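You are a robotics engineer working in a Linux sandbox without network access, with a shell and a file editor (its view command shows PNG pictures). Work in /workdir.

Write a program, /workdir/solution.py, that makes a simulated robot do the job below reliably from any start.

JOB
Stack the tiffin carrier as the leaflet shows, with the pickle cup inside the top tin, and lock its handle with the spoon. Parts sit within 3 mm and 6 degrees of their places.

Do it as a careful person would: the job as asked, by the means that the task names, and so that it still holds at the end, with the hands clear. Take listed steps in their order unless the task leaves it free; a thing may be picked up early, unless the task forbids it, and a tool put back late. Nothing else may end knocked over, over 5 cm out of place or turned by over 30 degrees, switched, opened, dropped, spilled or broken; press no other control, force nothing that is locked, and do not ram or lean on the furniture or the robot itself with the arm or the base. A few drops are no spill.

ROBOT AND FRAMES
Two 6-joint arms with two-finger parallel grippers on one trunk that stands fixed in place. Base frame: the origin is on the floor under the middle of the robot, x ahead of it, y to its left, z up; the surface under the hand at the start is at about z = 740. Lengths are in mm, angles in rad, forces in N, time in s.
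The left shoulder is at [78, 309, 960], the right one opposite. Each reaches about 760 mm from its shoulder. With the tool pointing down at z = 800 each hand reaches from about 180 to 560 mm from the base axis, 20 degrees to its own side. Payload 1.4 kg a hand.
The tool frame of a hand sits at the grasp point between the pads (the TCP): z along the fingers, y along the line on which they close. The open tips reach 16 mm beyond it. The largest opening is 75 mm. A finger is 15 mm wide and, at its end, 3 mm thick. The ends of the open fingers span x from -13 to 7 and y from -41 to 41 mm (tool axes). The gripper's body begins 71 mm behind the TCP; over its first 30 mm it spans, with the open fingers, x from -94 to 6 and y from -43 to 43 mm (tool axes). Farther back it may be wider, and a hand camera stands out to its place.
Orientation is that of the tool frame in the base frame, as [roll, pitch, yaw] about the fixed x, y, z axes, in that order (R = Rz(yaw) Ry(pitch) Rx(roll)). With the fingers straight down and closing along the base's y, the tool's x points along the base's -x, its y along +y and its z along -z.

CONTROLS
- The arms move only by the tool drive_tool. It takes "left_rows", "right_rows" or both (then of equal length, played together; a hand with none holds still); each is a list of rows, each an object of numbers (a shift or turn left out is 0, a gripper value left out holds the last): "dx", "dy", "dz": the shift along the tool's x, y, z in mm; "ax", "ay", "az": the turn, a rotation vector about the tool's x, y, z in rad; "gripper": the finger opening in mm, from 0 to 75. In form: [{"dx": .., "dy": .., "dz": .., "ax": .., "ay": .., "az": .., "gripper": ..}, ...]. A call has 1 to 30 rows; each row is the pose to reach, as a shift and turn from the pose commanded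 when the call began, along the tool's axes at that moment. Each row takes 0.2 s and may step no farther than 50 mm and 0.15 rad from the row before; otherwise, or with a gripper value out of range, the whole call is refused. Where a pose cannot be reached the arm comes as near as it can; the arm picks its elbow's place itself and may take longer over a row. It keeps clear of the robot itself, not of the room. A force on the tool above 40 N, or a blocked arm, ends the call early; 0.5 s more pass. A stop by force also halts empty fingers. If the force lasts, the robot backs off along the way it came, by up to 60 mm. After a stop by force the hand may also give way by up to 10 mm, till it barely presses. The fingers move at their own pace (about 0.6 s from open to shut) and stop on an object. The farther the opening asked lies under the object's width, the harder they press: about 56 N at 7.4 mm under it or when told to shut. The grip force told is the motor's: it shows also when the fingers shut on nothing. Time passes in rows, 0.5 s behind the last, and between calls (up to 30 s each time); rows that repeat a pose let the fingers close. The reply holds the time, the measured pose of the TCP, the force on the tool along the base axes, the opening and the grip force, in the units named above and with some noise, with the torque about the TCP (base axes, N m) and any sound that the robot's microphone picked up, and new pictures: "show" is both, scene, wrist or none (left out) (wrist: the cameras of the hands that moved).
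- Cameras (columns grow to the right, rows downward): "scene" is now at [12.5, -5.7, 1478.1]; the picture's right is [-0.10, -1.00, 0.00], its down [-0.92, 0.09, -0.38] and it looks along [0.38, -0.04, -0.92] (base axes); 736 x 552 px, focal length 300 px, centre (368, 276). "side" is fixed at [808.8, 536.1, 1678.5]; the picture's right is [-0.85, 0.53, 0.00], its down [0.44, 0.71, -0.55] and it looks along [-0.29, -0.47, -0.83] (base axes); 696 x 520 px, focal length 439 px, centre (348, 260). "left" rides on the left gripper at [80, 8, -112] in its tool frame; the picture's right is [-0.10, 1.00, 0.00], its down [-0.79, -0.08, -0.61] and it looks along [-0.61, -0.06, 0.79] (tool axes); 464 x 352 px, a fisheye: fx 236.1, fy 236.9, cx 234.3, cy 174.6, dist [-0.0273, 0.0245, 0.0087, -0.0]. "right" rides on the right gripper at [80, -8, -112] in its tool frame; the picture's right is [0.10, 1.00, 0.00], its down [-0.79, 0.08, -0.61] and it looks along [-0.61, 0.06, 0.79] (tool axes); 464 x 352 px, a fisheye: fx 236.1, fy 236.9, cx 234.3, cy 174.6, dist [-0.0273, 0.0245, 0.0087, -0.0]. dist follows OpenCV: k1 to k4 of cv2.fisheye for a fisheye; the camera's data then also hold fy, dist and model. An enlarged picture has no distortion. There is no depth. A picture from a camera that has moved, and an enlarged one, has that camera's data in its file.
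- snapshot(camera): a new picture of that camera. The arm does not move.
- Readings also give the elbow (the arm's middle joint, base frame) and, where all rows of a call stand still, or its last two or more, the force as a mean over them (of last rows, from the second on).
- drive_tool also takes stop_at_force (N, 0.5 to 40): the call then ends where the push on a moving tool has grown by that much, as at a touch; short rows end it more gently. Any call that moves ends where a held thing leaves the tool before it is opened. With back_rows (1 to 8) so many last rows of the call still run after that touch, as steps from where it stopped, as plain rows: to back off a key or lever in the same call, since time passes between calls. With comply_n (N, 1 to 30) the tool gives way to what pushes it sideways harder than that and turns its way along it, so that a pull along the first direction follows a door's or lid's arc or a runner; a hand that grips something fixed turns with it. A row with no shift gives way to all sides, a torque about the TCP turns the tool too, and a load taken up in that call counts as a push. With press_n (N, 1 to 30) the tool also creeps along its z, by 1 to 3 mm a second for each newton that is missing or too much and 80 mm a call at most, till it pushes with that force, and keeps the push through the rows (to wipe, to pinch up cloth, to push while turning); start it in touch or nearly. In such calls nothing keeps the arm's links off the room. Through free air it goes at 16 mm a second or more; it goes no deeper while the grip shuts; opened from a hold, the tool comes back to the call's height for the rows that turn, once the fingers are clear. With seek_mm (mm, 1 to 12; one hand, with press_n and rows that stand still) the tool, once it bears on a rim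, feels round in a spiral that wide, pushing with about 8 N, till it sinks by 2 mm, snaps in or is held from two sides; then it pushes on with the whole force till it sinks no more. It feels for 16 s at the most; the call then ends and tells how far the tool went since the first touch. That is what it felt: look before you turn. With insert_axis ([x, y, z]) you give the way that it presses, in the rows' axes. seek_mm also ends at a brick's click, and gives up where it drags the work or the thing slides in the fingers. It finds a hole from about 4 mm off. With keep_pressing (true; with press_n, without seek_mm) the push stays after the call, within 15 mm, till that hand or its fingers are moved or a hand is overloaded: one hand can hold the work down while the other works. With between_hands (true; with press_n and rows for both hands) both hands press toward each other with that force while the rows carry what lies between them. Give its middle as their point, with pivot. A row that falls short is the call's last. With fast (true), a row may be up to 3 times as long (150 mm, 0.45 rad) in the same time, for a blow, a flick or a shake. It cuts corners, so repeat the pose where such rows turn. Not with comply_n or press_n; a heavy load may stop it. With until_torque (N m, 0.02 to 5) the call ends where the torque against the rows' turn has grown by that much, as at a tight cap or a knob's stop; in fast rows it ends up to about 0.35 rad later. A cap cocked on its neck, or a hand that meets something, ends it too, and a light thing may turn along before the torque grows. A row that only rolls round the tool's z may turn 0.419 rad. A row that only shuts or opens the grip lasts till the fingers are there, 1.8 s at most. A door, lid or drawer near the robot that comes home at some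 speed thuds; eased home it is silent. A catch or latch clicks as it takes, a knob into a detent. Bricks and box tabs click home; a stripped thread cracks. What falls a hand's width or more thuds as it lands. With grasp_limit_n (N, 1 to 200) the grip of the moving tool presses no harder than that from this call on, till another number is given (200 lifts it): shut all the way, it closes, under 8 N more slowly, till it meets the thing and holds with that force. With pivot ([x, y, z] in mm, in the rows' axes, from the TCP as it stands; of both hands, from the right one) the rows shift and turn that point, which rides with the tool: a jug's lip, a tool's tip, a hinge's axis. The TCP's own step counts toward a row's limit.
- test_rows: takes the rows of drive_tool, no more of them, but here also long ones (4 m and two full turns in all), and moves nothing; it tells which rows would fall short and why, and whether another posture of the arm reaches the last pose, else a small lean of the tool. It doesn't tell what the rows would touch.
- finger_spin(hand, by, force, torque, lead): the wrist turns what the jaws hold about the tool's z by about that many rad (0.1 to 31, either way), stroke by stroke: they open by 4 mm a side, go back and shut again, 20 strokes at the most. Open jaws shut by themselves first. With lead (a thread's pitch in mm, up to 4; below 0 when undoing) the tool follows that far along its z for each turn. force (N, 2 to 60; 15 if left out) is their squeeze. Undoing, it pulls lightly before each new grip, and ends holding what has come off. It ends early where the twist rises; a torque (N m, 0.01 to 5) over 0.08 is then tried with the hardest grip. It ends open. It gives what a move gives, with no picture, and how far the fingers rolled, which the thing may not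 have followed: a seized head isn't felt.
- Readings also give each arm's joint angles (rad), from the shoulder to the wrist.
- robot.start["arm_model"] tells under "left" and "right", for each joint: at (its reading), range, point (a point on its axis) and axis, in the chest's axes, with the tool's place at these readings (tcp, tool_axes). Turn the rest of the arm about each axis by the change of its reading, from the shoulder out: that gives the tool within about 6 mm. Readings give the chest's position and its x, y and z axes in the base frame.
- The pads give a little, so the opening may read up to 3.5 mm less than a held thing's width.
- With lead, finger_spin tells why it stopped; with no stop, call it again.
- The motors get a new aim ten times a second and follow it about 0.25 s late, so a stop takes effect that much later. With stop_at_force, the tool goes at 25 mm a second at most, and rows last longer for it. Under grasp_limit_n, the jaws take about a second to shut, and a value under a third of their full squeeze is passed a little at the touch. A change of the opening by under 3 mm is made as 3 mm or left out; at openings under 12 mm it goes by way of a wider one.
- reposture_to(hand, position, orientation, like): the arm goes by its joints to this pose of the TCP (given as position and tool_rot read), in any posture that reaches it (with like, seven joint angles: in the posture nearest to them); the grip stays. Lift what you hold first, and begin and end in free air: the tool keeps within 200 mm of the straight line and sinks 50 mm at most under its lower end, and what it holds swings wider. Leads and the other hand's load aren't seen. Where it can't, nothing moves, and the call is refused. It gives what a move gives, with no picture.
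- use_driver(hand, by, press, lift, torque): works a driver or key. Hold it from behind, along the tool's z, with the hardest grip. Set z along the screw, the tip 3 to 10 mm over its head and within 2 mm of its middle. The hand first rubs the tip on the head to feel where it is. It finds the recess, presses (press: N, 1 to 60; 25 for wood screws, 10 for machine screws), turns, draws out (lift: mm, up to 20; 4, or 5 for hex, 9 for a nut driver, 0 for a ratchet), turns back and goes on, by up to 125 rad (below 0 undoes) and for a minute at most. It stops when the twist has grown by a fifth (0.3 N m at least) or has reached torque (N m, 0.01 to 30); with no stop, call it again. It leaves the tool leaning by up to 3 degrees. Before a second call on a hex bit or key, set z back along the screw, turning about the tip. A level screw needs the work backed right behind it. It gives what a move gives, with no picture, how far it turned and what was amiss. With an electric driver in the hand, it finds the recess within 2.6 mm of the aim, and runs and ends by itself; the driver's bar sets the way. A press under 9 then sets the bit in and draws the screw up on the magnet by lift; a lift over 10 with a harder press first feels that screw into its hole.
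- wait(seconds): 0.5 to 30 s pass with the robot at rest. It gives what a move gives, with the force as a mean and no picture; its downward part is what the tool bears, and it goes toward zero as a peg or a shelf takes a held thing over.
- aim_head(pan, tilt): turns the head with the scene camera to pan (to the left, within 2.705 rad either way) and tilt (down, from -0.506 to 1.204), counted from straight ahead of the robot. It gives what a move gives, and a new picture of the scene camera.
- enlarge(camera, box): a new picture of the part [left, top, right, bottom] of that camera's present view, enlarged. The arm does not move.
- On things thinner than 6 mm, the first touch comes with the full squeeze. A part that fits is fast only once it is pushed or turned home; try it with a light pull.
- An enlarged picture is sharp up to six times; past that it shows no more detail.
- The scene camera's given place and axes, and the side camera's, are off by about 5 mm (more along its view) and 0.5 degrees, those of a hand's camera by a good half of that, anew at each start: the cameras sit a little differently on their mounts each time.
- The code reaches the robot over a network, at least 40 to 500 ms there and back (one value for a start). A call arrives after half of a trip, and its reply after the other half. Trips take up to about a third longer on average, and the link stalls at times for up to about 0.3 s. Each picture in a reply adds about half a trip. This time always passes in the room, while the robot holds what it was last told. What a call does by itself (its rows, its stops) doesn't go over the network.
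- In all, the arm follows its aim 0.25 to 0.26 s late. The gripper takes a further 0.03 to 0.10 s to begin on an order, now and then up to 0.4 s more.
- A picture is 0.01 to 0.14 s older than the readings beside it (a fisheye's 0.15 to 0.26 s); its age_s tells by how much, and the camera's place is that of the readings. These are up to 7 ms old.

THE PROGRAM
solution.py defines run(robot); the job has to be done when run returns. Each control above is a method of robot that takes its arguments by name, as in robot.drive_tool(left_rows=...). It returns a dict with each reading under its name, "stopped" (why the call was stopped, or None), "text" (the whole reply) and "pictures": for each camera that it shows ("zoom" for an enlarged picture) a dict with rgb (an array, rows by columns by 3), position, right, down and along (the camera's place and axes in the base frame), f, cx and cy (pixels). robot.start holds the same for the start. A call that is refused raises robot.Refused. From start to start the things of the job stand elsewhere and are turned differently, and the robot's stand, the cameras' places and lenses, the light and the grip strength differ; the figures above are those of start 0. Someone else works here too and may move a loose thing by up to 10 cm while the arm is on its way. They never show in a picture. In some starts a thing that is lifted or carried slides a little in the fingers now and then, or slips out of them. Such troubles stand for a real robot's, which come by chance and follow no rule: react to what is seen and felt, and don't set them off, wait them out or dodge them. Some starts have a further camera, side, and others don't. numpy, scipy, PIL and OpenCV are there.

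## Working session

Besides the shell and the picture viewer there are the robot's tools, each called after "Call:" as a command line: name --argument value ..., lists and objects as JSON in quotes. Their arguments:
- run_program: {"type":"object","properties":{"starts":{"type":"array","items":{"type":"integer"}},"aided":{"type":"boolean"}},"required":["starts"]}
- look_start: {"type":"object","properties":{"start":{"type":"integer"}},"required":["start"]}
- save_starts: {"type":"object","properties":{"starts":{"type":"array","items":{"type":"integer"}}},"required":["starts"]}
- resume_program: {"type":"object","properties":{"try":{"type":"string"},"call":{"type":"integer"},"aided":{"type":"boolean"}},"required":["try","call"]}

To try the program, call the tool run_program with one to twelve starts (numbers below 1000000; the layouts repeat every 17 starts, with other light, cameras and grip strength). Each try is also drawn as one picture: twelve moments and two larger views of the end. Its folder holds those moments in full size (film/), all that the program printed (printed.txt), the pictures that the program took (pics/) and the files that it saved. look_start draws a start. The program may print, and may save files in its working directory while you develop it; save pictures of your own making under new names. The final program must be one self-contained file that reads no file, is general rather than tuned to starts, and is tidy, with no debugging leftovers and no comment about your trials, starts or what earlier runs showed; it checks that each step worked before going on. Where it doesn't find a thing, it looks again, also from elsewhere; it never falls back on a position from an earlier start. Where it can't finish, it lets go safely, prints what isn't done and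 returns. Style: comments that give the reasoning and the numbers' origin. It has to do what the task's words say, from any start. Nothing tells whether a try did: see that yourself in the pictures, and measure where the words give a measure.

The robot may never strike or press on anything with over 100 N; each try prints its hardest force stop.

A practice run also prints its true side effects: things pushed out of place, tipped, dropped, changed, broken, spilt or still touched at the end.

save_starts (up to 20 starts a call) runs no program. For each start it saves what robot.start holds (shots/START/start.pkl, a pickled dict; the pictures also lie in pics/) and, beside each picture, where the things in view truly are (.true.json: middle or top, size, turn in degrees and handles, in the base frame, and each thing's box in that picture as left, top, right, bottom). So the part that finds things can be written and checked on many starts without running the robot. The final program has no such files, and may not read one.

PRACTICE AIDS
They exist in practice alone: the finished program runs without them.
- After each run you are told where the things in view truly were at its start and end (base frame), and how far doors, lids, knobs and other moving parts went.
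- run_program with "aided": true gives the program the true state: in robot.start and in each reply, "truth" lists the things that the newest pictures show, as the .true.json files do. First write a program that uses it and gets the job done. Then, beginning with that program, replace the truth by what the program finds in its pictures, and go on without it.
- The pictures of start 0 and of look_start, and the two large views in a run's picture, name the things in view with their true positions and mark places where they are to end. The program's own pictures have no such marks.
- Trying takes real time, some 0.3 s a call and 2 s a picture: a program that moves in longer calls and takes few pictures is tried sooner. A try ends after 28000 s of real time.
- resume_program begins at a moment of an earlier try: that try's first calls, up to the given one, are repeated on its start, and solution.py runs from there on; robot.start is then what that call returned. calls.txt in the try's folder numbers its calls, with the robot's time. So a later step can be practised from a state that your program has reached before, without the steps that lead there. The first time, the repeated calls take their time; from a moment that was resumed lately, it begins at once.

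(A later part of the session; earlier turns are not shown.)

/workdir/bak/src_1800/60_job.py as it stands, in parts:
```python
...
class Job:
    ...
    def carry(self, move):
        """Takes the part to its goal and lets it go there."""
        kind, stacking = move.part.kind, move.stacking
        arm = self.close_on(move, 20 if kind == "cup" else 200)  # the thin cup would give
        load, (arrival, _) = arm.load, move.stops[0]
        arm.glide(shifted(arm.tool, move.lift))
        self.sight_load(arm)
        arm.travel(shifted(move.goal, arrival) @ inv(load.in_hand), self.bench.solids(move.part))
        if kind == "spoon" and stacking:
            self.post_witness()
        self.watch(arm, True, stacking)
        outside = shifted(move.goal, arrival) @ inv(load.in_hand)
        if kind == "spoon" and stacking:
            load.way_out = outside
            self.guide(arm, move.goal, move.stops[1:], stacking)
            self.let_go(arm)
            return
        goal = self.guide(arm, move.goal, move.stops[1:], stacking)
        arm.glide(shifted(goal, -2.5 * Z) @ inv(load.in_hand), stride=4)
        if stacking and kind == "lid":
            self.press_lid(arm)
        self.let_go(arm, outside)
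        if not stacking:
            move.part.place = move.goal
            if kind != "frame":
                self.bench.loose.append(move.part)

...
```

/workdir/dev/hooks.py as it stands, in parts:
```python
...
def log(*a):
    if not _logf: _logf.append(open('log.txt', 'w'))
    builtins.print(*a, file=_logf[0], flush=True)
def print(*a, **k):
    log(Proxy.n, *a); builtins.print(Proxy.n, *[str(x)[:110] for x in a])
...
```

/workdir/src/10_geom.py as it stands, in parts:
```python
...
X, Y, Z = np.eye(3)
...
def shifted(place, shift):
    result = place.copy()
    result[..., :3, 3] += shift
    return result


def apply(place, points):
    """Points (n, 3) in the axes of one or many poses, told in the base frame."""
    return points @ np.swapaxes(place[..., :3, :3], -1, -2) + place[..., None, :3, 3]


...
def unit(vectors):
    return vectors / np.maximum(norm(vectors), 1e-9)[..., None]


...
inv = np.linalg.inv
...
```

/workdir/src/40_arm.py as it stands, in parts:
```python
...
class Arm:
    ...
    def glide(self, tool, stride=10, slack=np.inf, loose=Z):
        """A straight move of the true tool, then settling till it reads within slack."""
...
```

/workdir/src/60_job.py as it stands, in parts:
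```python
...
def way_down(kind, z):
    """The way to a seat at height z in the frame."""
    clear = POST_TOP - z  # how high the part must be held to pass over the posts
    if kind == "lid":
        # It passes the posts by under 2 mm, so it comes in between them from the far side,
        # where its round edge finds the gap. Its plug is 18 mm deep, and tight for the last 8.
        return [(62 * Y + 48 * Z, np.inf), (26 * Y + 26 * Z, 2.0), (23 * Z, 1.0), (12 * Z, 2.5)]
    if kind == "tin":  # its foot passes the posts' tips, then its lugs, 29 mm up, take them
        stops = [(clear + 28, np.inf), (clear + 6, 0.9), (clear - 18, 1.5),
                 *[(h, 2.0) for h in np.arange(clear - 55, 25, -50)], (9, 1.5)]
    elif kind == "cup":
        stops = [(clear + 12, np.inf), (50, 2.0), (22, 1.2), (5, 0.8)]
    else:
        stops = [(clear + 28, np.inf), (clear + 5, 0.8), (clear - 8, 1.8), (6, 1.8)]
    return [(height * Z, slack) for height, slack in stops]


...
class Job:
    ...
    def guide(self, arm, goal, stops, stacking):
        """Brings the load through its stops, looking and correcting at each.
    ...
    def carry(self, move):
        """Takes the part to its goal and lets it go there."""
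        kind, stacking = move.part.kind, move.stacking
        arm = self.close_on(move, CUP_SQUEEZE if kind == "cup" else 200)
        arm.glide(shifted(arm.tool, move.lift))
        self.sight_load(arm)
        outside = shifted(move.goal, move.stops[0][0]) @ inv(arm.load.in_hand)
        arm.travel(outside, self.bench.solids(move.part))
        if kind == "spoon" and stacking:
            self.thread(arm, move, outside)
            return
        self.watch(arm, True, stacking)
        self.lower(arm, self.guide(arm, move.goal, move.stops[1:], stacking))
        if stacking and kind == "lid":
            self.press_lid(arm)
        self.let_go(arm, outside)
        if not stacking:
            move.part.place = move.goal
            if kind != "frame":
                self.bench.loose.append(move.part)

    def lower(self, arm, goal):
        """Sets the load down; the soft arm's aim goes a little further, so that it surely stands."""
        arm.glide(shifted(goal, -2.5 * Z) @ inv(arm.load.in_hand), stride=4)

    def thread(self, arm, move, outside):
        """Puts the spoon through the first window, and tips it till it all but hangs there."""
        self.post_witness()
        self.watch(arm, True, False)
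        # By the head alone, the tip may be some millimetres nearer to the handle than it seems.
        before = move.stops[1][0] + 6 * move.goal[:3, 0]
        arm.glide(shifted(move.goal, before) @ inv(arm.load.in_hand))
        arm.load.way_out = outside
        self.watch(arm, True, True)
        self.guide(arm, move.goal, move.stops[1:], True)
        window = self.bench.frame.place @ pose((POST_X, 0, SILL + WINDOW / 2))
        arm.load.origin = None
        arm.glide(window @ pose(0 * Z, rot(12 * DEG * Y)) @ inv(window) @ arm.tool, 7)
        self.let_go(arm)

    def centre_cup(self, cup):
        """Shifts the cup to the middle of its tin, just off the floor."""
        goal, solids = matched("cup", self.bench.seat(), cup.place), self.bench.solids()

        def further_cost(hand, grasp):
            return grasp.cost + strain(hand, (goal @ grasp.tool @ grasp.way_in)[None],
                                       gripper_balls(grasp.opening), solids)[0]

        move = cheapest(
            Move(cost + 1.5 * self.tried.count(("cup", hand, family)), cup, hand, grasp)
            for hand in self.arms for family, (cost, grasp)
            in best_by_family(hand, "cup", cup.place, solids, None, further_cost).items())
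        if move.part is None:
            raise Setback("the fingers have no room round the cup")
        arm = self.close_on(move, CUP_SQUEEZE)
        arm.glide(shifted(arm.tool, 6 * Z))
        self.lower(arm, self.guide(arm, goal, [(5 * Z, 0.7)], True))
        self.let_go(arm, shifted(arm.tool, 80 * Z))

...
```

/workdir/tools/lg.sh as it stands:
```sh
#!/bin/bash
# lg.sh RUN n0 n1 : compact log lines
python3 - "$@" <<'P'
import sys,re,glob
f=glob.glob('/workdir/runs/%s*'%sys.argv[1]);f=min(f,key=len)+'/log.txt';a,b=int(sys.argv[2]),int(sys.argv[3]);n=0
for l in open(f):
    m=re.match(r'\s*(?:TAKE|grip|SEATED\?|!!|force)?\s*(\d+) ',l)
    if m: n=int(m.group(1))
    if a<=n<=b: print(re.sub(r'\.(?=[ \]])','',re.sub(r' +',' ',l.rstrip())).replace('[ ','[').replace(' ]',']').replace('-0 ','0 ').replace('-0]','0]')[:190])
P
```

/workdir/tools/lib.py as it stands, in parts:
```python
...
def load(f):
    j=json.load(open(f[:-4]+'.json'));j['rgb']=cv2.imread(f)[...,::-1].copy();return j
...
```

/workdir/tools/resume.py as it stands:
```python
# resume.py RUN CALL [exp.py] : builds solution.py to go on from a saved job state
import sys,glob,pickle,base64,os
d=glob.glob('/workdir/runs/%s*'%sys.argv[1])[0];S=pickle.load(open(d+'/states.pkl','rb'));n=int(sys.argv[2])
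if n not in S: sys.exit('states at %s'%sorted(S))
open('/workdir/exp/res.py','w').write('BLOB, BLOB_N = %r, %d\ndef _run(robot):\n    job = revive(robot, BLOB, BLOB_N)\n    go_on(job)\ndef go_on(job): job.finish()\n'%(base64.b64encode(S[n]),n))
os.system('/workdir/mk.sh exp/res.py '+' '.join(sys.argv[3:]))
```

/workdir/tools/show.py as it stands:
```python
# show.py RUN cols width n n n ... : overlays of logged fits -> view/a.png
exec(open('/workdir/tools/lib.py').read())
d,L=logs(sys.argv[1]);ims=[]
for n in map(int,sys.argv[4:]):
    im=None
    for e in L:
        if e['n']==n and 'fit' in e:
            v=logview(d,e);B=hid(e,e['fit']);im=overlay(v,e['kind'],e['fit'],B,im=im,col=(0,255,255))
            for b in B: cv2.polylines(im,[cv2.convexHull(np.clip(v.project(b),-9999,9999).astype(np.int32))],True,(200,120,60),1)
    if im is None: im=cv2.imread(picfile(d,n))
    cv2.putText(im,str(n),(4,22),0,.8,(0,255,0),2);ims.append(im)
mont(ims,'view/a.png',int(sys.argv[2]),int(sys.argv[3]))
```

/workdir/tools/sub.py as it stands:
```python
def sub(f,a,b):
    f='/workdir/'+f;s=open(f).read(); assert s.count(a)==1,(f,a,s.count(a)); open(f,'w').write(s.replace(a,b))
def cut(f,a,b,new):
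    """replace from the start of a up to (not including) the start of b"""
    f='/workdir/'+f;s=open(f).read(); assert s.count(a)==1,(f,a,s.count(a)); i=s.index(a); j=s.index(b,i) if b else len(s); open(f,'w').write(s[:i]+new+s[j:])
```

```bash
cd /workdir; sed -i "s/d=glob.glob('\/workdir\/runs\/%s\*'%sys.argv\[1\])\[0\]/d=min(glob.glob('\/workdir\/runs\/%s*'%sys.argv[1]),key=len)/" tools/resume.py; sed -n 418,470p src/20_vision.py; tools/lg.sh 036_start6 342 372; for s in 12 13 15; do echo == $s; awk '/TAKE.* cup/{p=1} p{print} /SEATED.*cup/{if(p) exit}' runs/036_start$s/log.txt | sed -E 's/ +/ /g; s/\[ /[/g' | cut -c1-150; done
```

```text
def shank_shown(places, view, bodies):
    """For each pose of the spoon, how many mm of its shank are greyer than both their sides."""
    points = apply(places, np.outer(np.arange(-96, 54, 5), X))
    across = unit(np.cross(points - view.eye, places[:, None, :3, 0]))
    left, *middle, right = (sample(view.layers, view.project(points + side * across))[..., STEEL]
                            for side in (-3.8, -1.2, 0, 1.2, 3.8))
    ridge = np.max(middle, axis=0) - np.maximum(left, right)
    hidden = view.covered(view.project(points).reshape(-1, 2), bodies).reshape(ridge.shape)
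    return 5 * np.sum(np.clip((ridge - 4) / 14, 0, 1) * ~hidden, axis=1)


def triangulate(place, sights, span, spread):
    """Slides each end of the spoon along the first view's sight till the second view agrees."""
    (_, first, _), (_, second, bodies) = sights
    sight = unit(place[:3, 3] - first.eye)
    hinge = unit(np.cross(sight, place[:3, 0])) / 100  # a mm at the spoon's ends
    steps = np.array(list(itertools.product(np.arange(-span, span + 1), repeat=2)))
    tries = np.array([pose(place[:3, 3] + depth * sight, rot(tip * hinge) @ place[:3, :3])
                      for depth, tip in steps])
    score = shank_shown(tries, second, bodies) * np.exp(-0.1 * (norm(steps * [1, 1.5]) / span) ** 2)
    fit = refine(tries[np.argmax(score)], sights, spread, (2.0, 1.4, 1.0, 0.8), prior=place)
    return fit if shank_shown(fit.place[None], second, bodies)[0] > 22 else Fit(place)


class Plan:
    """A view laid flat on the table, CELL mm to the pixel, with x down the rows."""

    CELL = 3.0
    XS, YS = np.arange(90, 1020, CELL), np.arange(-850, 1000, CELL)
    # Each kind's colour, the height of its plainest face, and its half length and width.
    SHAPES = {"frame": ("steel", 8, 60, 60), "tin": ("steel", 48, 55, 55),
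              "lid": ("teal", 14, 55, 55), "cup": ("steel", 23, 22, 22),
              "handle": ("black", 3, 71, 13), "spoon": ("steel", 20, 100, 14)}

    def __init__(self, view):
        self.view = view
        r, g, b = np.moveaxis(view.rgb, -1, 0)
        grey = np.clip((g / (r + 1) - 0.74) / 0.14, 0, 1) * (g < 1.3 * r) * (g < 1.3 * b)
        colours = {"table": is_table(cv2.GaussianBlur(view.rgb, (0, 0), 1)),
                   "teal": np.clip((g - 1.2 * r) / 15, 0, 1),
                   "steel": grey * np.clip((g - 52) / 20, 0, 1),
                   "black": grey * np.clip((76 - g) / 15, 0, 1)}
        self.colours = {name: image.astype(np.float32) for name, image in colours.items()}

    def flat(self, colour, height=0.0):
        points = np.stack(np.meshgrid(self.XS, self.YS, [TABLE + height], indexing="ij"), -1)
        pixels = self.view.project(points[:, :, 0]).astype(np.float32)
        return cv2.remap(self.colours[colour], pixels, None, cv2.INTER_LINEAR)

    def stencil(self, kind, yaw):
        """Weights that give a shape's mean colour less that of a band round it."""
        _, _, length, width = self.SHAPES[kind]
 342 examine spoon 0.29/0.29 [784 -611.4 744.5] t1.0 y-88 d[-1 0.1 0] r[0 0 1.8] F[2 -2 0] T 196 1 761 y-105 t15
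TAKE 342 t=511 cup right [570.9 -127.2 740] -> [391.3 -0.1 842.6] lean 30 cost 3.6 None
 grip 343 58 -> 57.6 shift [0 0 0] skew [0 0 0] sag [0 -3.5 -5.5 -1.5 4.2 -1.5] F [0.1 -0.9 0.6]
 345 sight_part cup 1.00/1.00 [568.5 -124.4 733.5] t2.6 y0 d[-2.5 2.8 -6.5] r[-0.7 2.6 0] F[-4 0 0] T 570 -124 740 y121 t0
 348 sight_part cup 1.00/1.00 [571.2 -127.8 741] t0.1 y0 d[0.3 -0.7 1] r[-0.1 -0.1 0] F[3 0 0] T 570 -124 740 y121 t0
 351 sight_part cup 0.94/0.94 [571.4 -126.3 739.5] t0.2 y0 d[0.5 0.9 -0.5] r[0.2 -0.1 0] F[-5 -1 -1] T 570 -124 740 y121 t0
 354 sight_part cup 0.97/0.97 [571.6 -126.8 739.7] t0.4 y0 d[0.7 0.4 -0.3] r[0.2 -0.4 0] F[0 0 0] T 570 -124 740 y121 t0
 grip 355 0 -> 44.9 shift [-2.7 -4.3 5.6] skew [0.3 -2 0] sag [-0.8 -2.8 -1.5 -0.8 2.6 0.8] F [0.2 -0.1 0.7]
 in hand off [-0.3 0 0.2] [0 0 0]
 in hand off [-0.3 0 0.2] [0 0 0]
 358 sight_part tin 0.91/0.78 [388.4 -3.9 834.8] t2.5 y-88 d[-2.9 -4 -3] r[-1.2 2.2 1.9] F[3 3 1] T 391 2 838 y91 t0
 in hand off [-0.3 0 0.2] [0 0 0]
 360 sight_part tin 0.91/0.71 [392.2 -0.4 838.1] t0.1 y-90 d[0.8 -0.6 0.3] r[0.1 0.1 -0.1] F[-1 -1 0] T 391 2 838 y91 t0
 in hand off [-0.3 0 0.2] [0 0 0]
 362 sight_part tin 0.81/0.68 [391.5 0.7 837.9] t0.3 y-90 d[0.1 0.6 0] r[0.2 0.1 0.2] F[0 0 1] T 391 2 838 y91 t0
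 in hand off [-0.3 0 0.2] [0 0 0]
 364 sight_part tin 0.79/0.48 [391.3 0.2 838.2] t0.2 y-89 d[-0.1 0.1 0.3] r[-0.1 0.2 0.6] F[-1 0 1] T 391 2 838 y91 t0
 grip 366 58 -> 57.8 shift [-3.1 1.7 2.4] skew [1 -2.6 -2.5] sag [-0.4 -1.4 -0.7 -0.4 1.3 0.4] F [0.2 0.2 0.7]
 370 examine frame 0.87/0.59 [390.8 -0.5 740.2] t0.2 y-89 d[-0.2 0 0.1] r[0 0 0] F[0 1 1] T 390 2 740 y91 t0
 371 examine cup in tin 0.97/0.97 [392.8 -2.9 842.3] t1.0 y-89 d[1.6 -2.7 -0.4] r[0.1 0.8 0] F[0 1 1] T 391 -1 842 y164 t0
SEATED? 371 5 cup [1.6 -2.7 -0.4] [0.1 0.8 0]
 -> False
Traceback (most recent call last):
 File "solution.py", line 2248, in run
 try: _run(Proxy(robot))
 ~~~~^^^^^^^^^^^^^^
 File "solution.py", line 2144, in run
 job.finish()
 ~~~~~~~~~~^^
 File "solution.py", line 2121, in finish
 self.achieve(self.add_layer)
 ~~~~~~~~~~~~^^^^^^^^^^^^^^^^
 File "solution.py", line 2211, in g
 f(*a, **k); return o(*a, **k)
 ~^^^^^^^^^
 File "solution.py", line 2110, in achieve
 if step(tries > 0):
 ~~~~^^^^^^^^^^^
 File "solution.py", line 2211, in g
 f(*a, **k); return o(*a, **k)
 ~^^^^^^^^^
 File "solution.py", line 1998, in add_layer
 self.centre_cup(top)
 ~~~~~~~~~~~~~~~^^^^^
 File "solution.py", line 1927, in centre_cup
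 arm = self.close_on(move, CUP_SQUEEZE)
 File "solution.py", line 2211, in g
 f(*a, **k); return o(*a, **k)
 ~^^^^^^^^^
 File "solution.py", line 2217, in _take
 log('TAKE', Proxy.n, 't=%.0f' % Proxy.t, m.part.kind, m.hand, m.part.place[:3, 3], '->', m.goal[:3, 3], 'lean %.0f cost %.1f' % (m.grasp.family[1] / DEG, m.cost), np.array(m.grasp.family[0]
 ~~~~~~^^^^^^^
TypeError: 'NoneType' object is not subscriptable

== 12
TAKE 268 t=489 cup left [261. 371. 740.] -> [353.1 -0.6 842.4] lean 20 cost 2.8 None
 grip 269 58 -> 57.7 shift [0. 0. -0.] skew [0. -0. 0.] sag [-0.6 -3.4 -1.5 -3.3 -2.6 2.8] F [2.2 1.9 0.9]
 271 sight_part cup 1.00/1.00 [265.6 374.9 739.4] t1.5 y-0 d[4.6 3.9 -0.6] r[1. -1.1 0. ] F[0 2 1] T 263 370 740 y-13 t0
 273 sight_part cup 1.00/1.00 [260.8 372.6 740.2] t0.0 y0 d[-0.2 1.6 0.2] r[0. -0. 0.] F[-1 -2 2] T 263 370 740 y-13 t0
 275 sight_part cup 0.99/0.99 [260.7 372.8 739.1] t0.8 y0 d[-0.3 1.8 -0.9] r[0.7 0.3 0. ] F[0 0 2] T 263 370 740 y-13 t0
 278 sight_part cup 0.98/0.98 [261.3 370.2 740.2] t0.1 y0 d[0.3 -0.8 0.2] r[-0.1 0. -0. ] F[-1 0 -1] T 263 370 740 y-13 t0
 grip 279 0 -> 44.6 shift [-2.9 -4.7 1.6] skew [-1.7 0.8 -0. ] sag [-2.2 -2.4 -3. 1.2 1.2 2.1] F [0.5 -0.7 -0.5]
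 in hand off [0.8 0. -0.4] [0. 0. 0.]
 in hand off [0.8 0. -0.4] [0. 0. 0.]
 283 sight_part tin 0.75/0.58 [350.9 -6.3 838.2] t1.4 y-91 d[-2.2 -5.5 0.6] r[-1.2 0.8 2.6] F[-4 6 -3] T 355 -2 838 y86 t0
 in hand off [0.8 0. -0.4] [0. 0. 0.]
 285 sight_part tin 0.76/0.56 [354.8 0.1 838.1] t0.2 y-94 d[1.6 0.9 0.5] r[-0.2 -0. 0.3] F[0 -1 1] T 355 -2 838 y86 t0
 in hand off [0.8 0. -0.4] [0. 0. 0.]
 289 sight_part tin 0.77/0.63 [352.2 -2.5 838.2] t0.3 y-94 d[-1. -1.6 0.5] r[-0.2 -0.3 -0.2] F[5 -4 1] T 355 -2 838 y86 t0
 in hand off [0.8 0. -0.4] [0. 0. 0.]
 291 sight_part tin 0.78/0.63 [353. -0.9 837.4] t0.1 y-94 d[-0.1 -0.1 -0.2] r[-0. 0.1 0. ] F[2 -1 1] T 355 -2 838 y86 t0
 in hand off [0.8 0. -0.4] [0. 0. 0.]
 296 sight_part tin 0.80/0.57 [354. -0.3 837.9] t0.2 y-94 d[0.9 0.5 0.3] r[-0.2 0. 0.3] F[0 -1 -1] T 355 -2 838 y86 t0
 in hand off [0.8 0. -0.4] [0. 0. 0.]
 300 sight_part tin 0.80/0.55 [352.9 -1. 837.5] t0.0 y-94 d[-0.3 -0.2 -0.2] r[-0. -0. -0.1] F[1 0 0] T 355 -2 838 y86 t0
 grip 302 58 -> 58.0 shift [0.1 3. -1.1] skew [1.7 -0.6 -2.9] sag [-1.1 -4.6 -2. -0.6 1.4 -1.6] F [0.1 -0.3 1.3]
 306 examine frame 0.87/0.59 [352.8 -0.4 739.9] t0.1 y-94 d[-0. -0. 0.] r[-0. 0. 0.] F[2 1 2] T 354 -1 740 y-94 t0
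 307 examine cup in tin 0.99/0.99 [353.3 2.5 842. ] t1.0 y-94 d[0.2 3.2 -0.4] r[0.3 0.8 -0. ] F[2 1 2] T 355 2 842 y-178 t0
SEATED? 307 5 cup [0.2 3.2 -0.4] [0.3 0.8 0. ]
== 13
TAKE 337 t=522 cup left [409. 333.8 740. ] -> [371.2 -0.8 842.5] lean 20 cost 2.7 None
 grip 338 58 -> 57.6 shift [-0. 0. 0.] skew [-0. -0. 0.] sag [0.6 -5.2 -0.2 -3.5 -3.2 0.1] F [0.3 0.1 1.1]
 340 sight_part cup 0.07/0.04 [435.1 323.1 756.6] t0.2 y-0 d[26.1 -10.7 16.6] r[0.2 0.1 0. ] F[-2 0 0] T 483 326 740 y-99 t0
340 Trying again: the cup isn't where it was
 343 examine frame 0.84/0.57 [370.5 -1.3 740. ] t0.2 y-93 d[-0.2 -0.1 0. ] r[-0. 0. -0.] F[-1 -1 -2] T 369 -11 740 y-93 t0
 344 examine cup in tin 0.11/0.11 [395.7 27.9 842.5] t0.2 y-93 d[24.7 28.8 0. ] r[-0. -0. 0.] F[-1 -1 -2] T 483 326 740 y-99 t0
 346 examine cup 1.00/1.00 [481.2 336.6 740. ] t0.0 y-0 d[1.2 1.6 0. ] r[-0. 0. -0.] F[-1 -1 -2] T 483 326 740 y-99 t0
 347 examine spoon 0.29/0.29 [642.9 100.8 744.5] t1.0 y-6 d[-3.9 -2.2 -0. ] r[0. 0. -1.2] F[-1 -1 -2] T 188 3 761 y-93 t15
 348 examine spoon 0.28/0.28 [772.9 -526.7 761. ] t15.0 y-87 d[-1.1 2.3 0. ] r[-0. -0. 1.] F[-1 -1 -2] T 188 3 761 y-93 t15
 349 examine spoon 0.22/0.22 [571.6 206.6 744.5] t1.0 y-93 d[1.5 -0.6 0. ] r[0. -0. -0.] F[-1 -1 -2] T 188 3 761 y-93 t15
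 350 examine spoon 0.14/0.14 [204. 667.2 744.5] t1.0 y68 d[-1. -6.3 -0. ] r[-0. 0. 0.7] F[-1 -1 -2] T 188 3 761 y-93 t15
TAKE 350 t=538 cup left [481.2 336.6 740. ] -> [371.1 -0.9 842.5] lean 30 cost 3.3 None
 352 sight_part cup 1.00/1.00 [480. 326.2 732.1] t3.4 y0 d[-1.2 -10.5 -7.9] r[1.6 3. -0. ] F[0 0 2] T 483 326 740 y-99 t0
 354 sight_part cup 1.00/1.00 [481.7 337.4 740.4] t0.1 y-0 d[0.4 0.8 0.3] r[0.1 -0. -0. ] F[-3 0 1] T 483 326 740 y-99 t0
 359 sight_part cup 0.91/0.91 [483. 336.9 739.4] t0.3 y-0 d[1.8 0.3 -0.6] r[-0.1 0.2 -0. ] F[-3 -1 1] T 483 326 740 y-99 t0
 363 sight_part cup 0.94/0.94 [481.4 336.4 739.8] t0.9 y0 d[0.2 -0.2 -0.2] r[-0.1 -0.9 0. ] F[-1 0 1] T 483 326 740 y-99 t0
 365 sight_part cup 0.93/0.93 [481.4 337.8 740.4] t0.8 y0 d[0.2 1.1 0.4] r[0.1 0.8 -0. ] F[1 0 0] T 483 326 740 y-99 t0
 grip 366 0 -> 44.4 shift [-6.2 10.9 6.1] skew [-1.6 -3.2 -0. ] sag [0.4 -2.3 -0.4 -2.4 -0.4 -0.8] F [2.1 -0.4 -0.1]
 in hand off [-0.5 0. 0. ] [0. 0. 0.]
 in hand off [-0.5 0. 0. ] [0. 0. 0.]
 370 sight_part tin 0.93/0.78 [370.7 -3. 834.7] t2.4 y-95 d[-0.6 -2.6 -3. ] r[2.1 1.2 -1.4] F[3 -1 0] T 370 -10 838 y-94 t0
 in hand off [-0.5 0. 0. ] [0. 0. 0.]
 372 sight_part tin 0.92/0.72 [371.3 -0.6 838. ] t0.1 y-93 d[0. -0.2 0.2] r[0.1 -0. -0.2] F[0 1 1] T 370 -10 838 y-94 t0
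 in hand off [-0.5 0. 0. ] [0. 0. 0.]
 376 sight_part tin 0.84/0.68 [372.4 0. 838.2] t0.3 y-93 d[1.2 0.5 0.5] r[-0.3 0.1 0.2] F[0 0 -1] T 370 -10 838 y-94 t0
 in hand off [-0.5 0. 0. ] [0. 0. 0.]
 379 sight_part tin 0.85/0.51 [370.6 -1.6 837.7] t0.1 y-93 d[-0.7 -1.1 -0.1] r[-0.1 0. -0.3] F[-4 1 -1] T 370 -10 838 y-94 t0
 in hand off [-0.5 0. 0. ] [0. 0. 0.]
 381 sight_part tin 0.86/0.54 [370.1 -1.1 838. ] t0.2 y-93 d[-1.2 -0.6 0.2] r[0. 0.1 -0.1] F[-6 4 -1] T 370 -10 838 y-94 t0
 in hand off [-0.5 0. 0. ] [0. 0. 0.]
 384 sight_part tin 0.86/0.54 [372.8 0.6 837.6] t0.1 y-93 d[1.5 1.1 -0.2] r[-0.1 -0.1 0.1] F[-1 0 -1] T 370 -10 838 y-94 t0
 in hand off [-0.5 0. 0. ] [0. 0. 0.]
 388 sight_part tin 0.86/0.54 [371.5 -0.4 837.7] t0.1 y-93 d[0.3 0.1 -0. ] r[0.1 -0. 0.1] F[-2 0 0] T 370 -10 838 y-94 t0
 grip 390 58 -> 58.4 shift [-3.5 7. 2.1] skew [-1.8 -1.3 1.7] sag [0.3 -6. 3.3 -5.6 -1.3 -0.8] F [1.7 -0.1 1.6]
 394 examine frame 0.87/0.59 [370.7 -1.3 740. ] t0.1 y-93 d[0.1 0.1 0. ] r[0. -0. -0.] F[0 1 0] T 369 -11 740 y-93 t0
 395 examine cup in tin 0.99/0.99 [373.7 0.4 842.1] t1.1 y-93 d[2.5 1.2 -0.4] r[0.2 0.9 -0. ] F[0 1 0] T 372 -9 842 y156 t0
SEATED? 395 5 cup [2.5 1.2 -0.4] [0.2 0.9 0. ]
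== 15
TAKE 366 t=610 cup left [289.7 359.6 740. ] -> [372.7 0.9 842.6] lean 20 cost 2.7 None
 grip 367 58 -> 58.3 shift [0. 0. -0.] skew [0. 0. 0.] sag [-0.3 -4.9 -1.6 -2. -3.8 1.8] F [1.6 -0.2 0.6]
 369 sight_part cup 1.00/1.00 [297.4 361.6 741.1] t3.6 y-0 d[7.7 2. 1.1] r[1.8 -3.1 0. ] F[0 2 2] T 292 356 740 y-19 t0
 371 sight_part cup 1.00/1.00 [289.4 362.2 741.4] t0.1 y0 d[-0.3 2.6 1.4] r[0. -0.1 0. ] F[0 -1 1] T 292 356 740 y-19 t0
 373 sight_part cup 1.00/1.00 [289.4 359.2 740.2] t0.1 y0 d[-0.3 -0.4 0.2] r[-0.1 0. -0. ] F[2 0 -2] T 292 356 740 y-19 t0
 375 sight_part cup 0.99/0.99 [289.7 360.8 738.9] t0.7 y0 d[0. 1.2 -1.1] r[0.6 0.3 -0. ] F[0 0 0] T 292 356 740 y-19 t0
 grip 376 0 -> 44.6 shift [-2.8 -2.6 -1. ] skew [-2.3 2.9 -0. ] sag [-0.2 -2.5 -0.8 -1. -1.9 0.9] F [-0.9 0. 1.6]
 in hand off [-0.6 0. 0.3] [0. 0. 0.]
 in hand off [-0.6 0. 0.3] [0. 0. 0.]
 380 sight_part tin 0.70/0.51 [375.8 -18.4 842.4] t1.4 y-91 d[2.9 -19.6 4.5] r[-1.4 0. 1.6] F[-4 3 -2] T 376 -2 838 y88 t0
 in hand off [-0.6 0. 0.3] [0. 0. 0.]
 382 sight_part tin 0.89/0.67 [371.8 1.8 838.6] t2.1 y-93 d[-1.1 0.7 0.6] r[-1.3 -1.7 -1. ] F[1 1 1] T 376 -2 838 y88 t0
 in hand off [-0.6 0. 0.3] [0. 0. 0.]
 384 sight_part tin 0.86/0.64 [374. 1.5 838.8] t0.1 y-92 d[1.1 0.4 0.9] r[-0.1 -0.1 0.1] F[0 0 -1] T 376 -2 838 y88 t0
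 in hand off [-0.6 0. 0.3] [0. 0. 0.]
 387 sight_part tin 0.85/0.69 [373. 0.9 838.4] t0.2 y-92 d[0.1 -0.2 0.4] r[-0.2 -0. -0. ] F[4 -3 1] T 376 -2 838 y88 t0
 in hand off [-0.6 0. 0.3] [0. 0. 0.]
 390 sight_part tin 0.83/0.58 [372.6 0.7 838. ] t0.1 y-92 d[-0.3 -0.4 0.1] r[-0. -0. 0.1] F[1 -2 0] T 376 -2 838 y88 t0
 grip 392 58 -> 57.5 shift [0.5 14.1 -5.7] skew [3. 1.8 -0.8] sag [0.4 -3.1 1. -3.5 -0.7 1.5] F [-3.1 1.5 -0.2]
 396 examine frame 0.83/0.56 [372.1 0.7 740.2] t0.2 y-92 d[-0.1 -0. 0.1] r[-0. 0. -0.] F[2 2 0] T 375 -3 740 y88 t0
 397 examine cup in tin 0.98/0.98 [373.9 2.5 842.4] t0.7 y-92 d[1.2 1.6 -0.3] r[0.1 0.6 -0. ] F[2 2 0] T 376 -1 842 y-180 t0
SEATED? 397 5 cup [1.2 1.6 -0.3] [0.1 0.6 0. ]
```

```bash
cd /workdir; sed -n 362,369p runs/036_start6/calls.txt | cut -c1-260; ls runs/036_start6; python3 tools/show.py 036_start6 4 400 354 358 364 371
```

```text
362 550.0 s enlarge
363 552.0 s drive_tool
364 552.1 s enlarge
365 554.1 s drive_tool
366 555.5 s drive_tool
367 557.3 s drive_tool
368 559.1 s drive_tool
369 565.4 s drive_tool
calls.txt
film
film.png
log.pkl
log.txt
pics
printed.txt
solution.py
states.pkl
```

View /workdir/view/a.png

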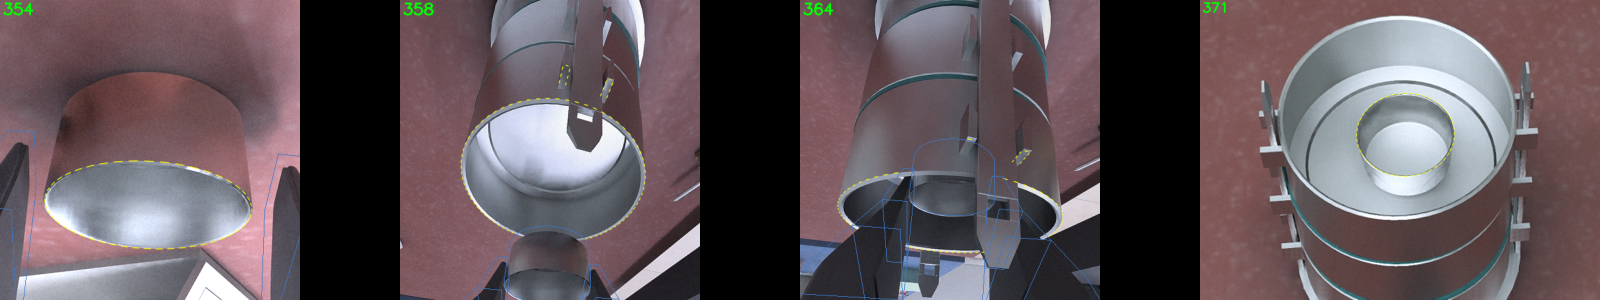

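```bash
cd /workdir; cat > tools/t_cup2.py <<'E'
exec(open('/workdir/tools/lib.py').read())
for d in sorted(glob.glob('runs/%s*'%sys.argv[1])):
    L=pickle.load(open(d+'/log.pkl','rb'))
    last=None
    for i,e in enumerate(L):
        if e['who']=='seen' and e.get('load')=='cup': last=i
        if e.get('kind')=='cup in tin' and e['share']>.7 and last is not None and e['who']=='examine':
            s=L[last];tin=[x for x in L[:last] if x.get('kind')=='tin'][-1]
            err=e['fit'][:3,3]-e['guess'][:3,3];T=s['tool']
            x=unit(T[:3,0]*[1,1,0]);y=unit(T[:3,1]*[1,1,0])
            sight=tin['cam'][:3,3]-apply(tin['fit'],Z[None]*48)[0]
            print(d[5:],s['hand'],'lean %.0f'%np.degrees(np.arccos(-T[2,2])),'err',err,'toolx %.1f tooly %.1f'%(err@x,err@y),'x',x,'elev %.0f'%np.degrees(np.arcsin(unit(sight)[2])))
            last=None
E
python3 tools/t_cup2.py 036; grep -n '"cup"' src/30_plan.py; sed -n '/^class Grasp/,/^def strain/p' src/30_plan.py
```

```text
036_start1 left lean 20 err [ 0.7 -0.1 -0.4] toolx -0.3 tooly 0.6 x [-0.3  0.9 -0. ] elev 30
036_start11 left lean 20 err [ 1.5 -0.2 -0.4] toolx -0.7 tooly 1.4 x [-0.3  1.  -0. ] elev 30
036_start12 left lean 20 err [ 0.2  3.2 -0.4] toolx 3.0 tooly 1.1 x [-0.3  1.  -0. ] elev 30
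036_start13 left lean 30 err [ 2.5  1.2 -0.4] toolx 1.8 tooly 2.2 x [ 0.2  1.  -0. ] elev 21
036_start14 left lean 20 err [ 0.7 -0.1 -0.3] toolx -0.3 tooly 0.7 x [-0.3  1.  -0. ] elev 30
036_start15 left lean 20 err [ 1.2  1.6 -0.3] toolx 1.1 tooly 1.6 x [-0.3  1.  -0. ] elev 28
036_start16 left lean 20 err [ 1.7  0.1 -0.4] toolx -0.4 tooly 1.7 x [-0.3  0.9 -0. ] elev 28
036_start3 left lean 20 err [ 1.3 -0.9 -0.3] toolx -1.3 tooly 0.9 x [-0.4  0.9 -0. ] elev 29
036_start5 left lean 20 err [ 0.6  1.3 -0.4] toolx 1.1 tooly 1.0 x [-0.3  0.9 -0. ] elev 28
036_start6 right lean 30 err [ 1.6 -2.7 -0.4] toolx 2.9 tooly -1.1 x [ 0.2 -1.  -0. ] elev 20
036_start7 left lean 20 err [ 0.3 -0.8 -0.3] toolx -0.9 tooly 0.1 x [-0.3  1.  -0. ] elev 31
036_start8 left lean 20 err [ 0.9  0.8 -0.5] toolx 0.6 tooly 1.1 x [-0.3  1.  -0. ] elev 27
180:SPANS = {"tin": (3.2, 22), "frame": (2.7, 24), "lid": (18.4, 36), "cup": (44.5, 58),
class Grasp:
    """A way to hold a part. Grasps of one family differ only by the part's symmetry."""

    def __init__(self, kind, family, point, depth, yaw, lean, cost, roll=0.0, span=None):
        """The fingers' lowest corner lies depth under the point, their overlap centred on it."""
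        self.family, self.cost = (family, lean), cost
        self.width, self.opening = span or SPANS[kind]
        axes = tool_axes(yaw, lean, roll)
        down, ahead = rot(Y * lean) @ Z, rot(Y * lean) @ X
        outline = np.array([(5, 0, -64), (5, 0, 16), (-7, 0, 16), (-50, 0, -31)], float)
        rise = (outline[1] - outline) @ down
        middle = (np.interp(depth, rise[1::-1], outline[1::-1] @ ahead)
                  + np.interp(depth, rise[1:], outline[1:] @ ahead)) / 2
        self.pad = middle * ahead + (outline[1] @ down - depth) * down
        self.tool = pose(point - axes @ self.pad, axes)  # in the part's axes
        # The way in has two stops: just over the part, and before that one drawn back along
        # the fingers, from where the hand's camera sees the part beyond the fingertips.
        top = POST_TOP if kind == "frame" else HEIGHT[kind]
        back = -Z / np.cos(lean)
        over = (back if kind == "frame" else -down) * (top - point[2] + depth + 8)
        self.way_in = np.array([pose(over + 32 * back), pose(over), np.eye(4)])


# The opening that the fingers read on each part, and the opening with which they come to it.
SPANS = {"tin": (3.2, 22), "frame": (2.7, 24), "lid": (18.4, 36), "cup": (44.5, 58),
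         "handle": (17.5, 38), "spoon": (4.5, 15)}


def grasps_of(kind):
    """Ways to hold a part, each with a cost; a strong lean is for reach only."""
    def leans(*degrees, best=15):
        return [(d * DEG, ((d - best) / 22) ** 2) for d in degrees]

    grasps, half_turns = [], (0, np.pi)
    if kind == "tin":  # by the wall, clear of the lugs
        for angle, flip, way, (lean, cost) in itertools.product(
                np.arange(50, 131, 10) * DEG, half_turns, (-1, 1), leans(0, 10, 20, 30, 40, 50)):
            grasps.append(Grasp(kind, (angle, way), rot(Z * (angle + flip)) @ (54, 0, 41), 15,
                                angle + flip + way * np.pi / 2, lean, cost))
    elif kind == "frame":  # by a post's faces or its edges, under the window
        for flip, (lean, cost) in itertools.product(half_turns, leans(0, 10, 20, 30, 40, 50)):
            post = rot(Z * flip) @ (POST_X, 0, 150)
            for yaw in (-90, 90):
                grasps.append(Grasp(kind, yaw, post, 16, flip + yaw * DEG, lean, cost))
            for yaw in (0, 180):
                grasps.append(Grasp(kind, yaw, post, 16, flip + yaw * DEG, lean, cost + 2,
                                    span=(13.5, 36)))
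    elif kind in ROUND:  # the lid by its knob, the cup across
        z, depth = (10.5, 5.5) if kind == "lid" else (19, 8)
        for yaw, (lean, cost) in itertools.product(
                np.arange(0, 360, 10) * DEG, leans(10, 20, 30, 38)):
            grasps.append(Grasp(kind, None, Z * z, depth, yaw, lean, cost))
    elif kind == "bowl":  # the spoon by its bowl's rim, where it can pivot up and down
        for roll, (lean, cost) in itertools.product((-10, 0, 10), leans(0, 10, 20, 30)):
            grasps.append(Grasp("spoon", roll, X * BOWL, 7, np.pi, lean,
                                cost + (roll / 15) ** 2, roll * DEG, span=(26.5, 42)))
    elif kind == "handle":  # by the top of the arch, across it or from end to end
        for flip, (lean, cost) in itertools.product(half_turns, leans(0, 10, 20, 30, 40, best=5)):
            grasps += [Grasp(kind, "across", Z * 41, 9, flip + np.pi / 2, lean, cost),
                       Grasp(kind, "along", Z * 39, 8, flip, lean, cost + 3, span=(63, 75))]
    else:
        # The spoon by its shank, as near the bowl as the rest's block at x = 31 allows; rolled
        # where the robot's plate is in the way. It may be let go rolled by under 30 degrees,
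        # and still settles bowl up on the flats of its shank; so a family spans 22.5 degrees.
        for most, less, (lean, cost) in itertools.product(
                (-15, -7.5, 7.5), (0, 7.5, 15, 22.5), leans(0, 10, 20, 30, best=22)):
            roll = most - less
            grasps.append(Grasp(kind, most, X * 18, 4.5, np.pi, lean,
                                cost + ((roll + 8) / 30) ** 2 - most / 30, -roll * DEG))
    return grasps


GRASPS = {kind: grasps_of(kind) for kind in [*HEIGHT, "bowl"]}
LEAST_ROOM, LEAST_GAP = 0.14, 5.0  # rad to a joint's end, mm to an obstacle


def strain(hand, sweeps, balls, solids):
```

```bash
cd /workdir; cat tools/sub.py; python3 - <<'E'
exec(open('tools/sub.py').read())
f='src/60_job.py'
sub(f,"stops = [(clear + 12, np.inf), (50, 2.0), (22, 1.2), (5, 0.8)]","stops = [(clear + 12, np.inf), (50, 2.0), (22, 1.5), (5, 1.2), (-1.5, 0.7)]")
sub(f,'''    elif kind == "cup":
        stops''','''    elif kind == "cup":  # no seat centres it, so it is steered till it stands
        stops''')
sub(f,'''        self.lower(arm, self.guide(arm, move.goal, move.stops[1:], stacking))
''','''        goal = self.guide(arm, move.goal, move.stops[1:], stacking)
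        if move.stops[-1][0][2] > 0:  # the soft arm aims a little too low, so that it surely stands
            arm.glide(shifted(goal, -2.5 * Z) @ inv(arm.load.in_hand), stride=4)
''')
cut(f,"    def lower(self","    def thread(self","")
sub(f,"family)), cup, hand, grasp)","family)), cup, hand, grasp, goal)")
sub(f,"self.lower(arm, self.guide(arm, goal, [(5 * Z, 0.7)], True))",'self.guide(arm, goal, way_down("cup", 0)[-2:], True)')
E
grep -n "def thread" -B3 src/60_job.py; tools/lg.sh 036_start1 425 500 | grep -v "examine\|in hand" | cut -c1-150 | tail -42
```

```text
def sub(f,a,b):
    f='/workdir/'+f;s=open(f).read(); assert s.count(a)==1,(f,a,s.count(a)); open(f,'w').write(s.replace(a,b))
def cut(f,a,b,new):
    """replace from the start of a up to (not including) the start of b"""
    f='/workdir/'+f;s=open(f).read(); assert s.count(a)==1,(f,a,s.count(a)); i=s.index(a); j=s.index(b,i) if b else len(s); open(f,'w').write(s[:i]+new+s[j:])
350-            if kind != "frame":
351-                self.bench.loose.append(move.part)
352-
353:    def thread(self, arm, move, outside):
 468 watch frame 0.84/0.56 [369.2 1.1 740.1] t0.1 y-92 d[0 0 0] r[0 0 -0.1] F[4 1 1] T 374 -3 740 y88 t0
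 472 watch spoon 0.93/0.73 [364.3 -162.7 899.9] t22.3 y-92 d[-0.1 0.7 1.2] r[-0.3 0 -0.2] F[-2 0 -1] T 369 -167 897 y-91 t21
 473 stereo spoon 0.89/0.57 [365 -163.5 898.6] t22.3 y-92 d[0.7 -0.8 -1.3] r[0.3 0 0.2] F[-2 0 -1] T 369 -167 897 y-91 t21
 tip [44.8 0 0.9] bowl [223.8 -0.1 0.9] rot [22.4 0 0] shown 75
 473 watch frame 0.85/0.57 [369.2 1.2 740.1] t0.1 y-92 d[0 0 0] r[0 0 0] F[-2 0 -1] T 374 -3 740 y88 t0
 475 watch spoon 0.95/0.72 [364.3 -151.6 901] t22.5 y-92 d[-1.1 -0.1 1.6] r[-0.4 -0.1 -0.3] F[-4 -2 -1] T 369 -156 898 y-92 t21
 476 stereo spoon 0.91/0.56 [365.2 -152.6 899.3] t22.5 y-92 d[1 -1 -1.7] r[0.4 0 0.2] F[-4 -2 -1] T 369 -156 898 y-92 t21
 tip [33.9 0.2 1.4] bowl [212.9 -0.3 1.8] rot [22.6 -0.2 -0.1] shown 65
 476 watch frame 0.83/0.56 [369.3 1.2 740.1] t0.1 y-91 d[0 0 0] r[0 0 0.1] F[-4 -2 -1] T 374 -3 740 y88 t0
 478 watch spoon 0.90/0.68 [364.8 -132.5 901] t22.5 y-92 d[-1.1 1.3 1.5] r[-0.5 -0.1 -0.3] F[-3 -2 -1] T 370 -137 898 y-92 t21
 479 stereo spoon 0.87/0.51 [365.6 -132.7 899.6] t22.5 y-92 d[0.8 -0.3 -1.4] r[-0.5 0 -0.3] F[-3 -2 -1] T 370 -137 898 y-92 t21
 tip [14.1 0.9 0.1] bowl [193 -1.6 3.5] rot [22.6 -1.2 -0.6] shown 45
 479 watch frame 0.85/0.55 [369.3 1.2 740.1] t0.1 y-91 d[0 0 0] r[0 0 0] F[-3 -2 -1] T 374 -3 740 y88 t0
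 481 watch spoon 0.95/0.67 [366.6 -100 900] t22.7 y-92 d[-0.2 0.4 0.2] r[0.3 -0.2 -0.1] F[-3 -1 0] T 371 -104 898 y-91 t21
 482 stereo spoon 0.88/0.47 [367.1 -100.7 899.2] t22.7 y-92 d[0.5 -0.7 -0.8] r[0.7 0 0.4] F[-3 -1 0] T 371 -104 898 y-91 t21
 tip [-18 0.2 3.3] bowl [161 0.1 0.1] rot [22.8 1 -0.2] shown 31
 482 watch frame 0.87/0.54 [369.3 1.2 740.1] t0.1 y-92 d[0 0 0] r[0 0 0] F[-3 -1 0] T 374 -3 740 y88 t0
 485 watch spoon 0.96/0.70 [366.9 -66.1 901.2] t22.7 y-92 d[-1.5 1.7 1.8] r[-0.4 -0.2 -0.4] F[1 1 0] T 372 -71 898 y-92 t21
 486 stereo spoon 0.88/0.52 [367 -66.1 901.1] t22.7 y-92 d[0.1 0.1 -0.1] r[-0.3 0 -0.2] F[1 1 0] T 372 -70 898 y-92 t21
 tip [-52.6 0.7 2.1] bowl [126.4 -1.9 4.6] rot [22.8 -1 -0.7] shown 45
 486 watch frame 0.81/0.46 [369.3 1.2 740.1] t0.1 y-91 d[0 0 0] r[0 0 0.1] F[1 1 0] T 374 -3 740 y88 t0
 grip 488 15 -> 15.4 shift [-7 4.7 -1.3] skew [-6.4 -6.6 2.8] sag [-1 -6.9 2.7 -0.4 0.3 -1.5] F [1.7 0.4 -0.5]
 493 spoon_in_posts spoon 0.31/0.29 [352.9 -21.8 897.7] t20.4 y-92 d[-16 -0.1 0] r[0.1 5.3 -0.5] F[2 0 0] T 371 -69 896 y-92 t22
 493 spoon_in_posts spoon 0.23/0.19 [377.8 -8 897.7] t15.4 y-92 d[8.9 13.7 0] r[0 -0.5 -0.3] F[2 0 0] T 371 -69 896 y-92 t22
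 493 spoon_in_posts spoon 0.35/0.32 [352.3 -54.3 897.7] t1.6 y-90 d[-16 -8.6 0] r[0.6 -13.6 1.5] F[2 0 0] T 371 -69 896 y-92 t22
 493 spoon_in_posts spoon 0.35/0.33 [351 -54.6 897.7] t16.6 y-91 d[-17.3 -8.9 0] r[-0.1 -1.8 0.1] F[2 0 0] T 371 -69 896 y-92 t22
 493 spoon_in_posts spoon 0.86/0.77 [364.2 -65.4 900.8] t21.2 y-92 d[-3.6 -4.7 2.3] r[-1.5 -27.6 -8.8] F[2 0 0] T 371 -69 896 y-92 t22
 493 spoon_in_posts spoon 0.86/0.77 [365 -65.5 900.2] t21.8 y-92 d[-2.9 -4.8 1.7] r[-0.7 0.3 -0.8] F[2 0 0] T 371 -69 896 y-92 t22
 493 spoon_in_posts spoon 0.85/0.77 [367.1 -65.7 896.2] t20.2 y-93 d[-0.1 17.9 4.7] r[-2.8 -27.4 -9.2] F[2 0 0] T 371 -69 896 y-92 t22
 493 spoon_in_posts spoon 0.85/0.76 [367.6 -65.8 895.8] t21.2 y-93 d[0.4 17.8 4.3] r[-1.7 0 -1.6] F[2 0 0] T 371 -69 896 y-92 t22
 495 sight_part handle 0.64/0.64 [380.7 -13.8 902.2] t5.2 y-96 d[11.4 -14.7 14] r[-1.4 -5 -4] F[-2 2 -2] T 374 -2 888 y88 t0
 497 stereo spoon 0.00/0.00 [364.2 -65.4 900.8] t21.2 y-92 d[0 0 0] r[0 0 0] F[-2 2 -2] T 371 -69 896 y-92 t22
 tip [-49.1 -2.6 31.3] bowl [122.6 -4.2 -19.1] rot [13.8 16.2 -2.5] shown 1
497 Trying again: the spoon's bowl isn't in view and in reach
 500 spoon_in_posts spoon 0.29/0.27 [352.9 -21 897.7] t20.1 y-92 d[-16 0.7 0] r[0.1 5 -0.5] F[2 1 1] T 371 -69 896 y-92 t22
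 500 spoon_in_posts spoon 0.24/0.20 [377.7 -7.7 897.7] t15.1 y-92 d[8.8 14 0] r[0 -0.2 -0.2] F[2 1 1] T 371 -69 896 y-92 t22
 500 spoon_in_posts spoon 0.34/0.32 [352.2 -54.3 897.8] t1.6 y-90 d[-16 -8.6 0] r[0.6 -13.7 1.5] F[2 1 1] T 371 -69 896 y-92 t22
 500 spoon_in_posts spoon 0.40/0.37 [350.9 -54.6 897.8] t16.7 y-91 d[-17.4 -8.8 0] r[-0.1 -1.8 0.2] F[2 1 1] T 371 -69 896 y-92 t22
 500 spoon_in_posts spoon 0.86/0.78 [364.3 -65.5 900.7] t21.2 y-92 d[-3.5 -4.7 2.2] r[-1.5 -27.6 -8.8] F[2 1 1] T 371 -69 896 y-92 t22
 500 spoon_in_posts spoon 0.86/0.77 [365 -65.5 900.1] t21.7 y-92 d[-2.9 -4.8 1.6] r[-0.7 0.3 -0.8] F[2 1 1] T 371 -69 896 y-92 t22
 500 spoon_in_posts spoon 0.85/0.76 [367.5 -65.8 896.1] t20.2 y-93 d[0.2 17.9 4.5] r[-2.9 -27.3 -9.5] F[2 1 1] T 371 -69 896 y-92 t22
 500 spoon_in_posts spoon 0.85/0.76 [367.6 -65.8 895.8] t21.1 y-93 d[0.4 17.8 4.2] r[-1.7 0.2 -1.6] F[2 1 1] T 371 -69 896 y-92 t22
```

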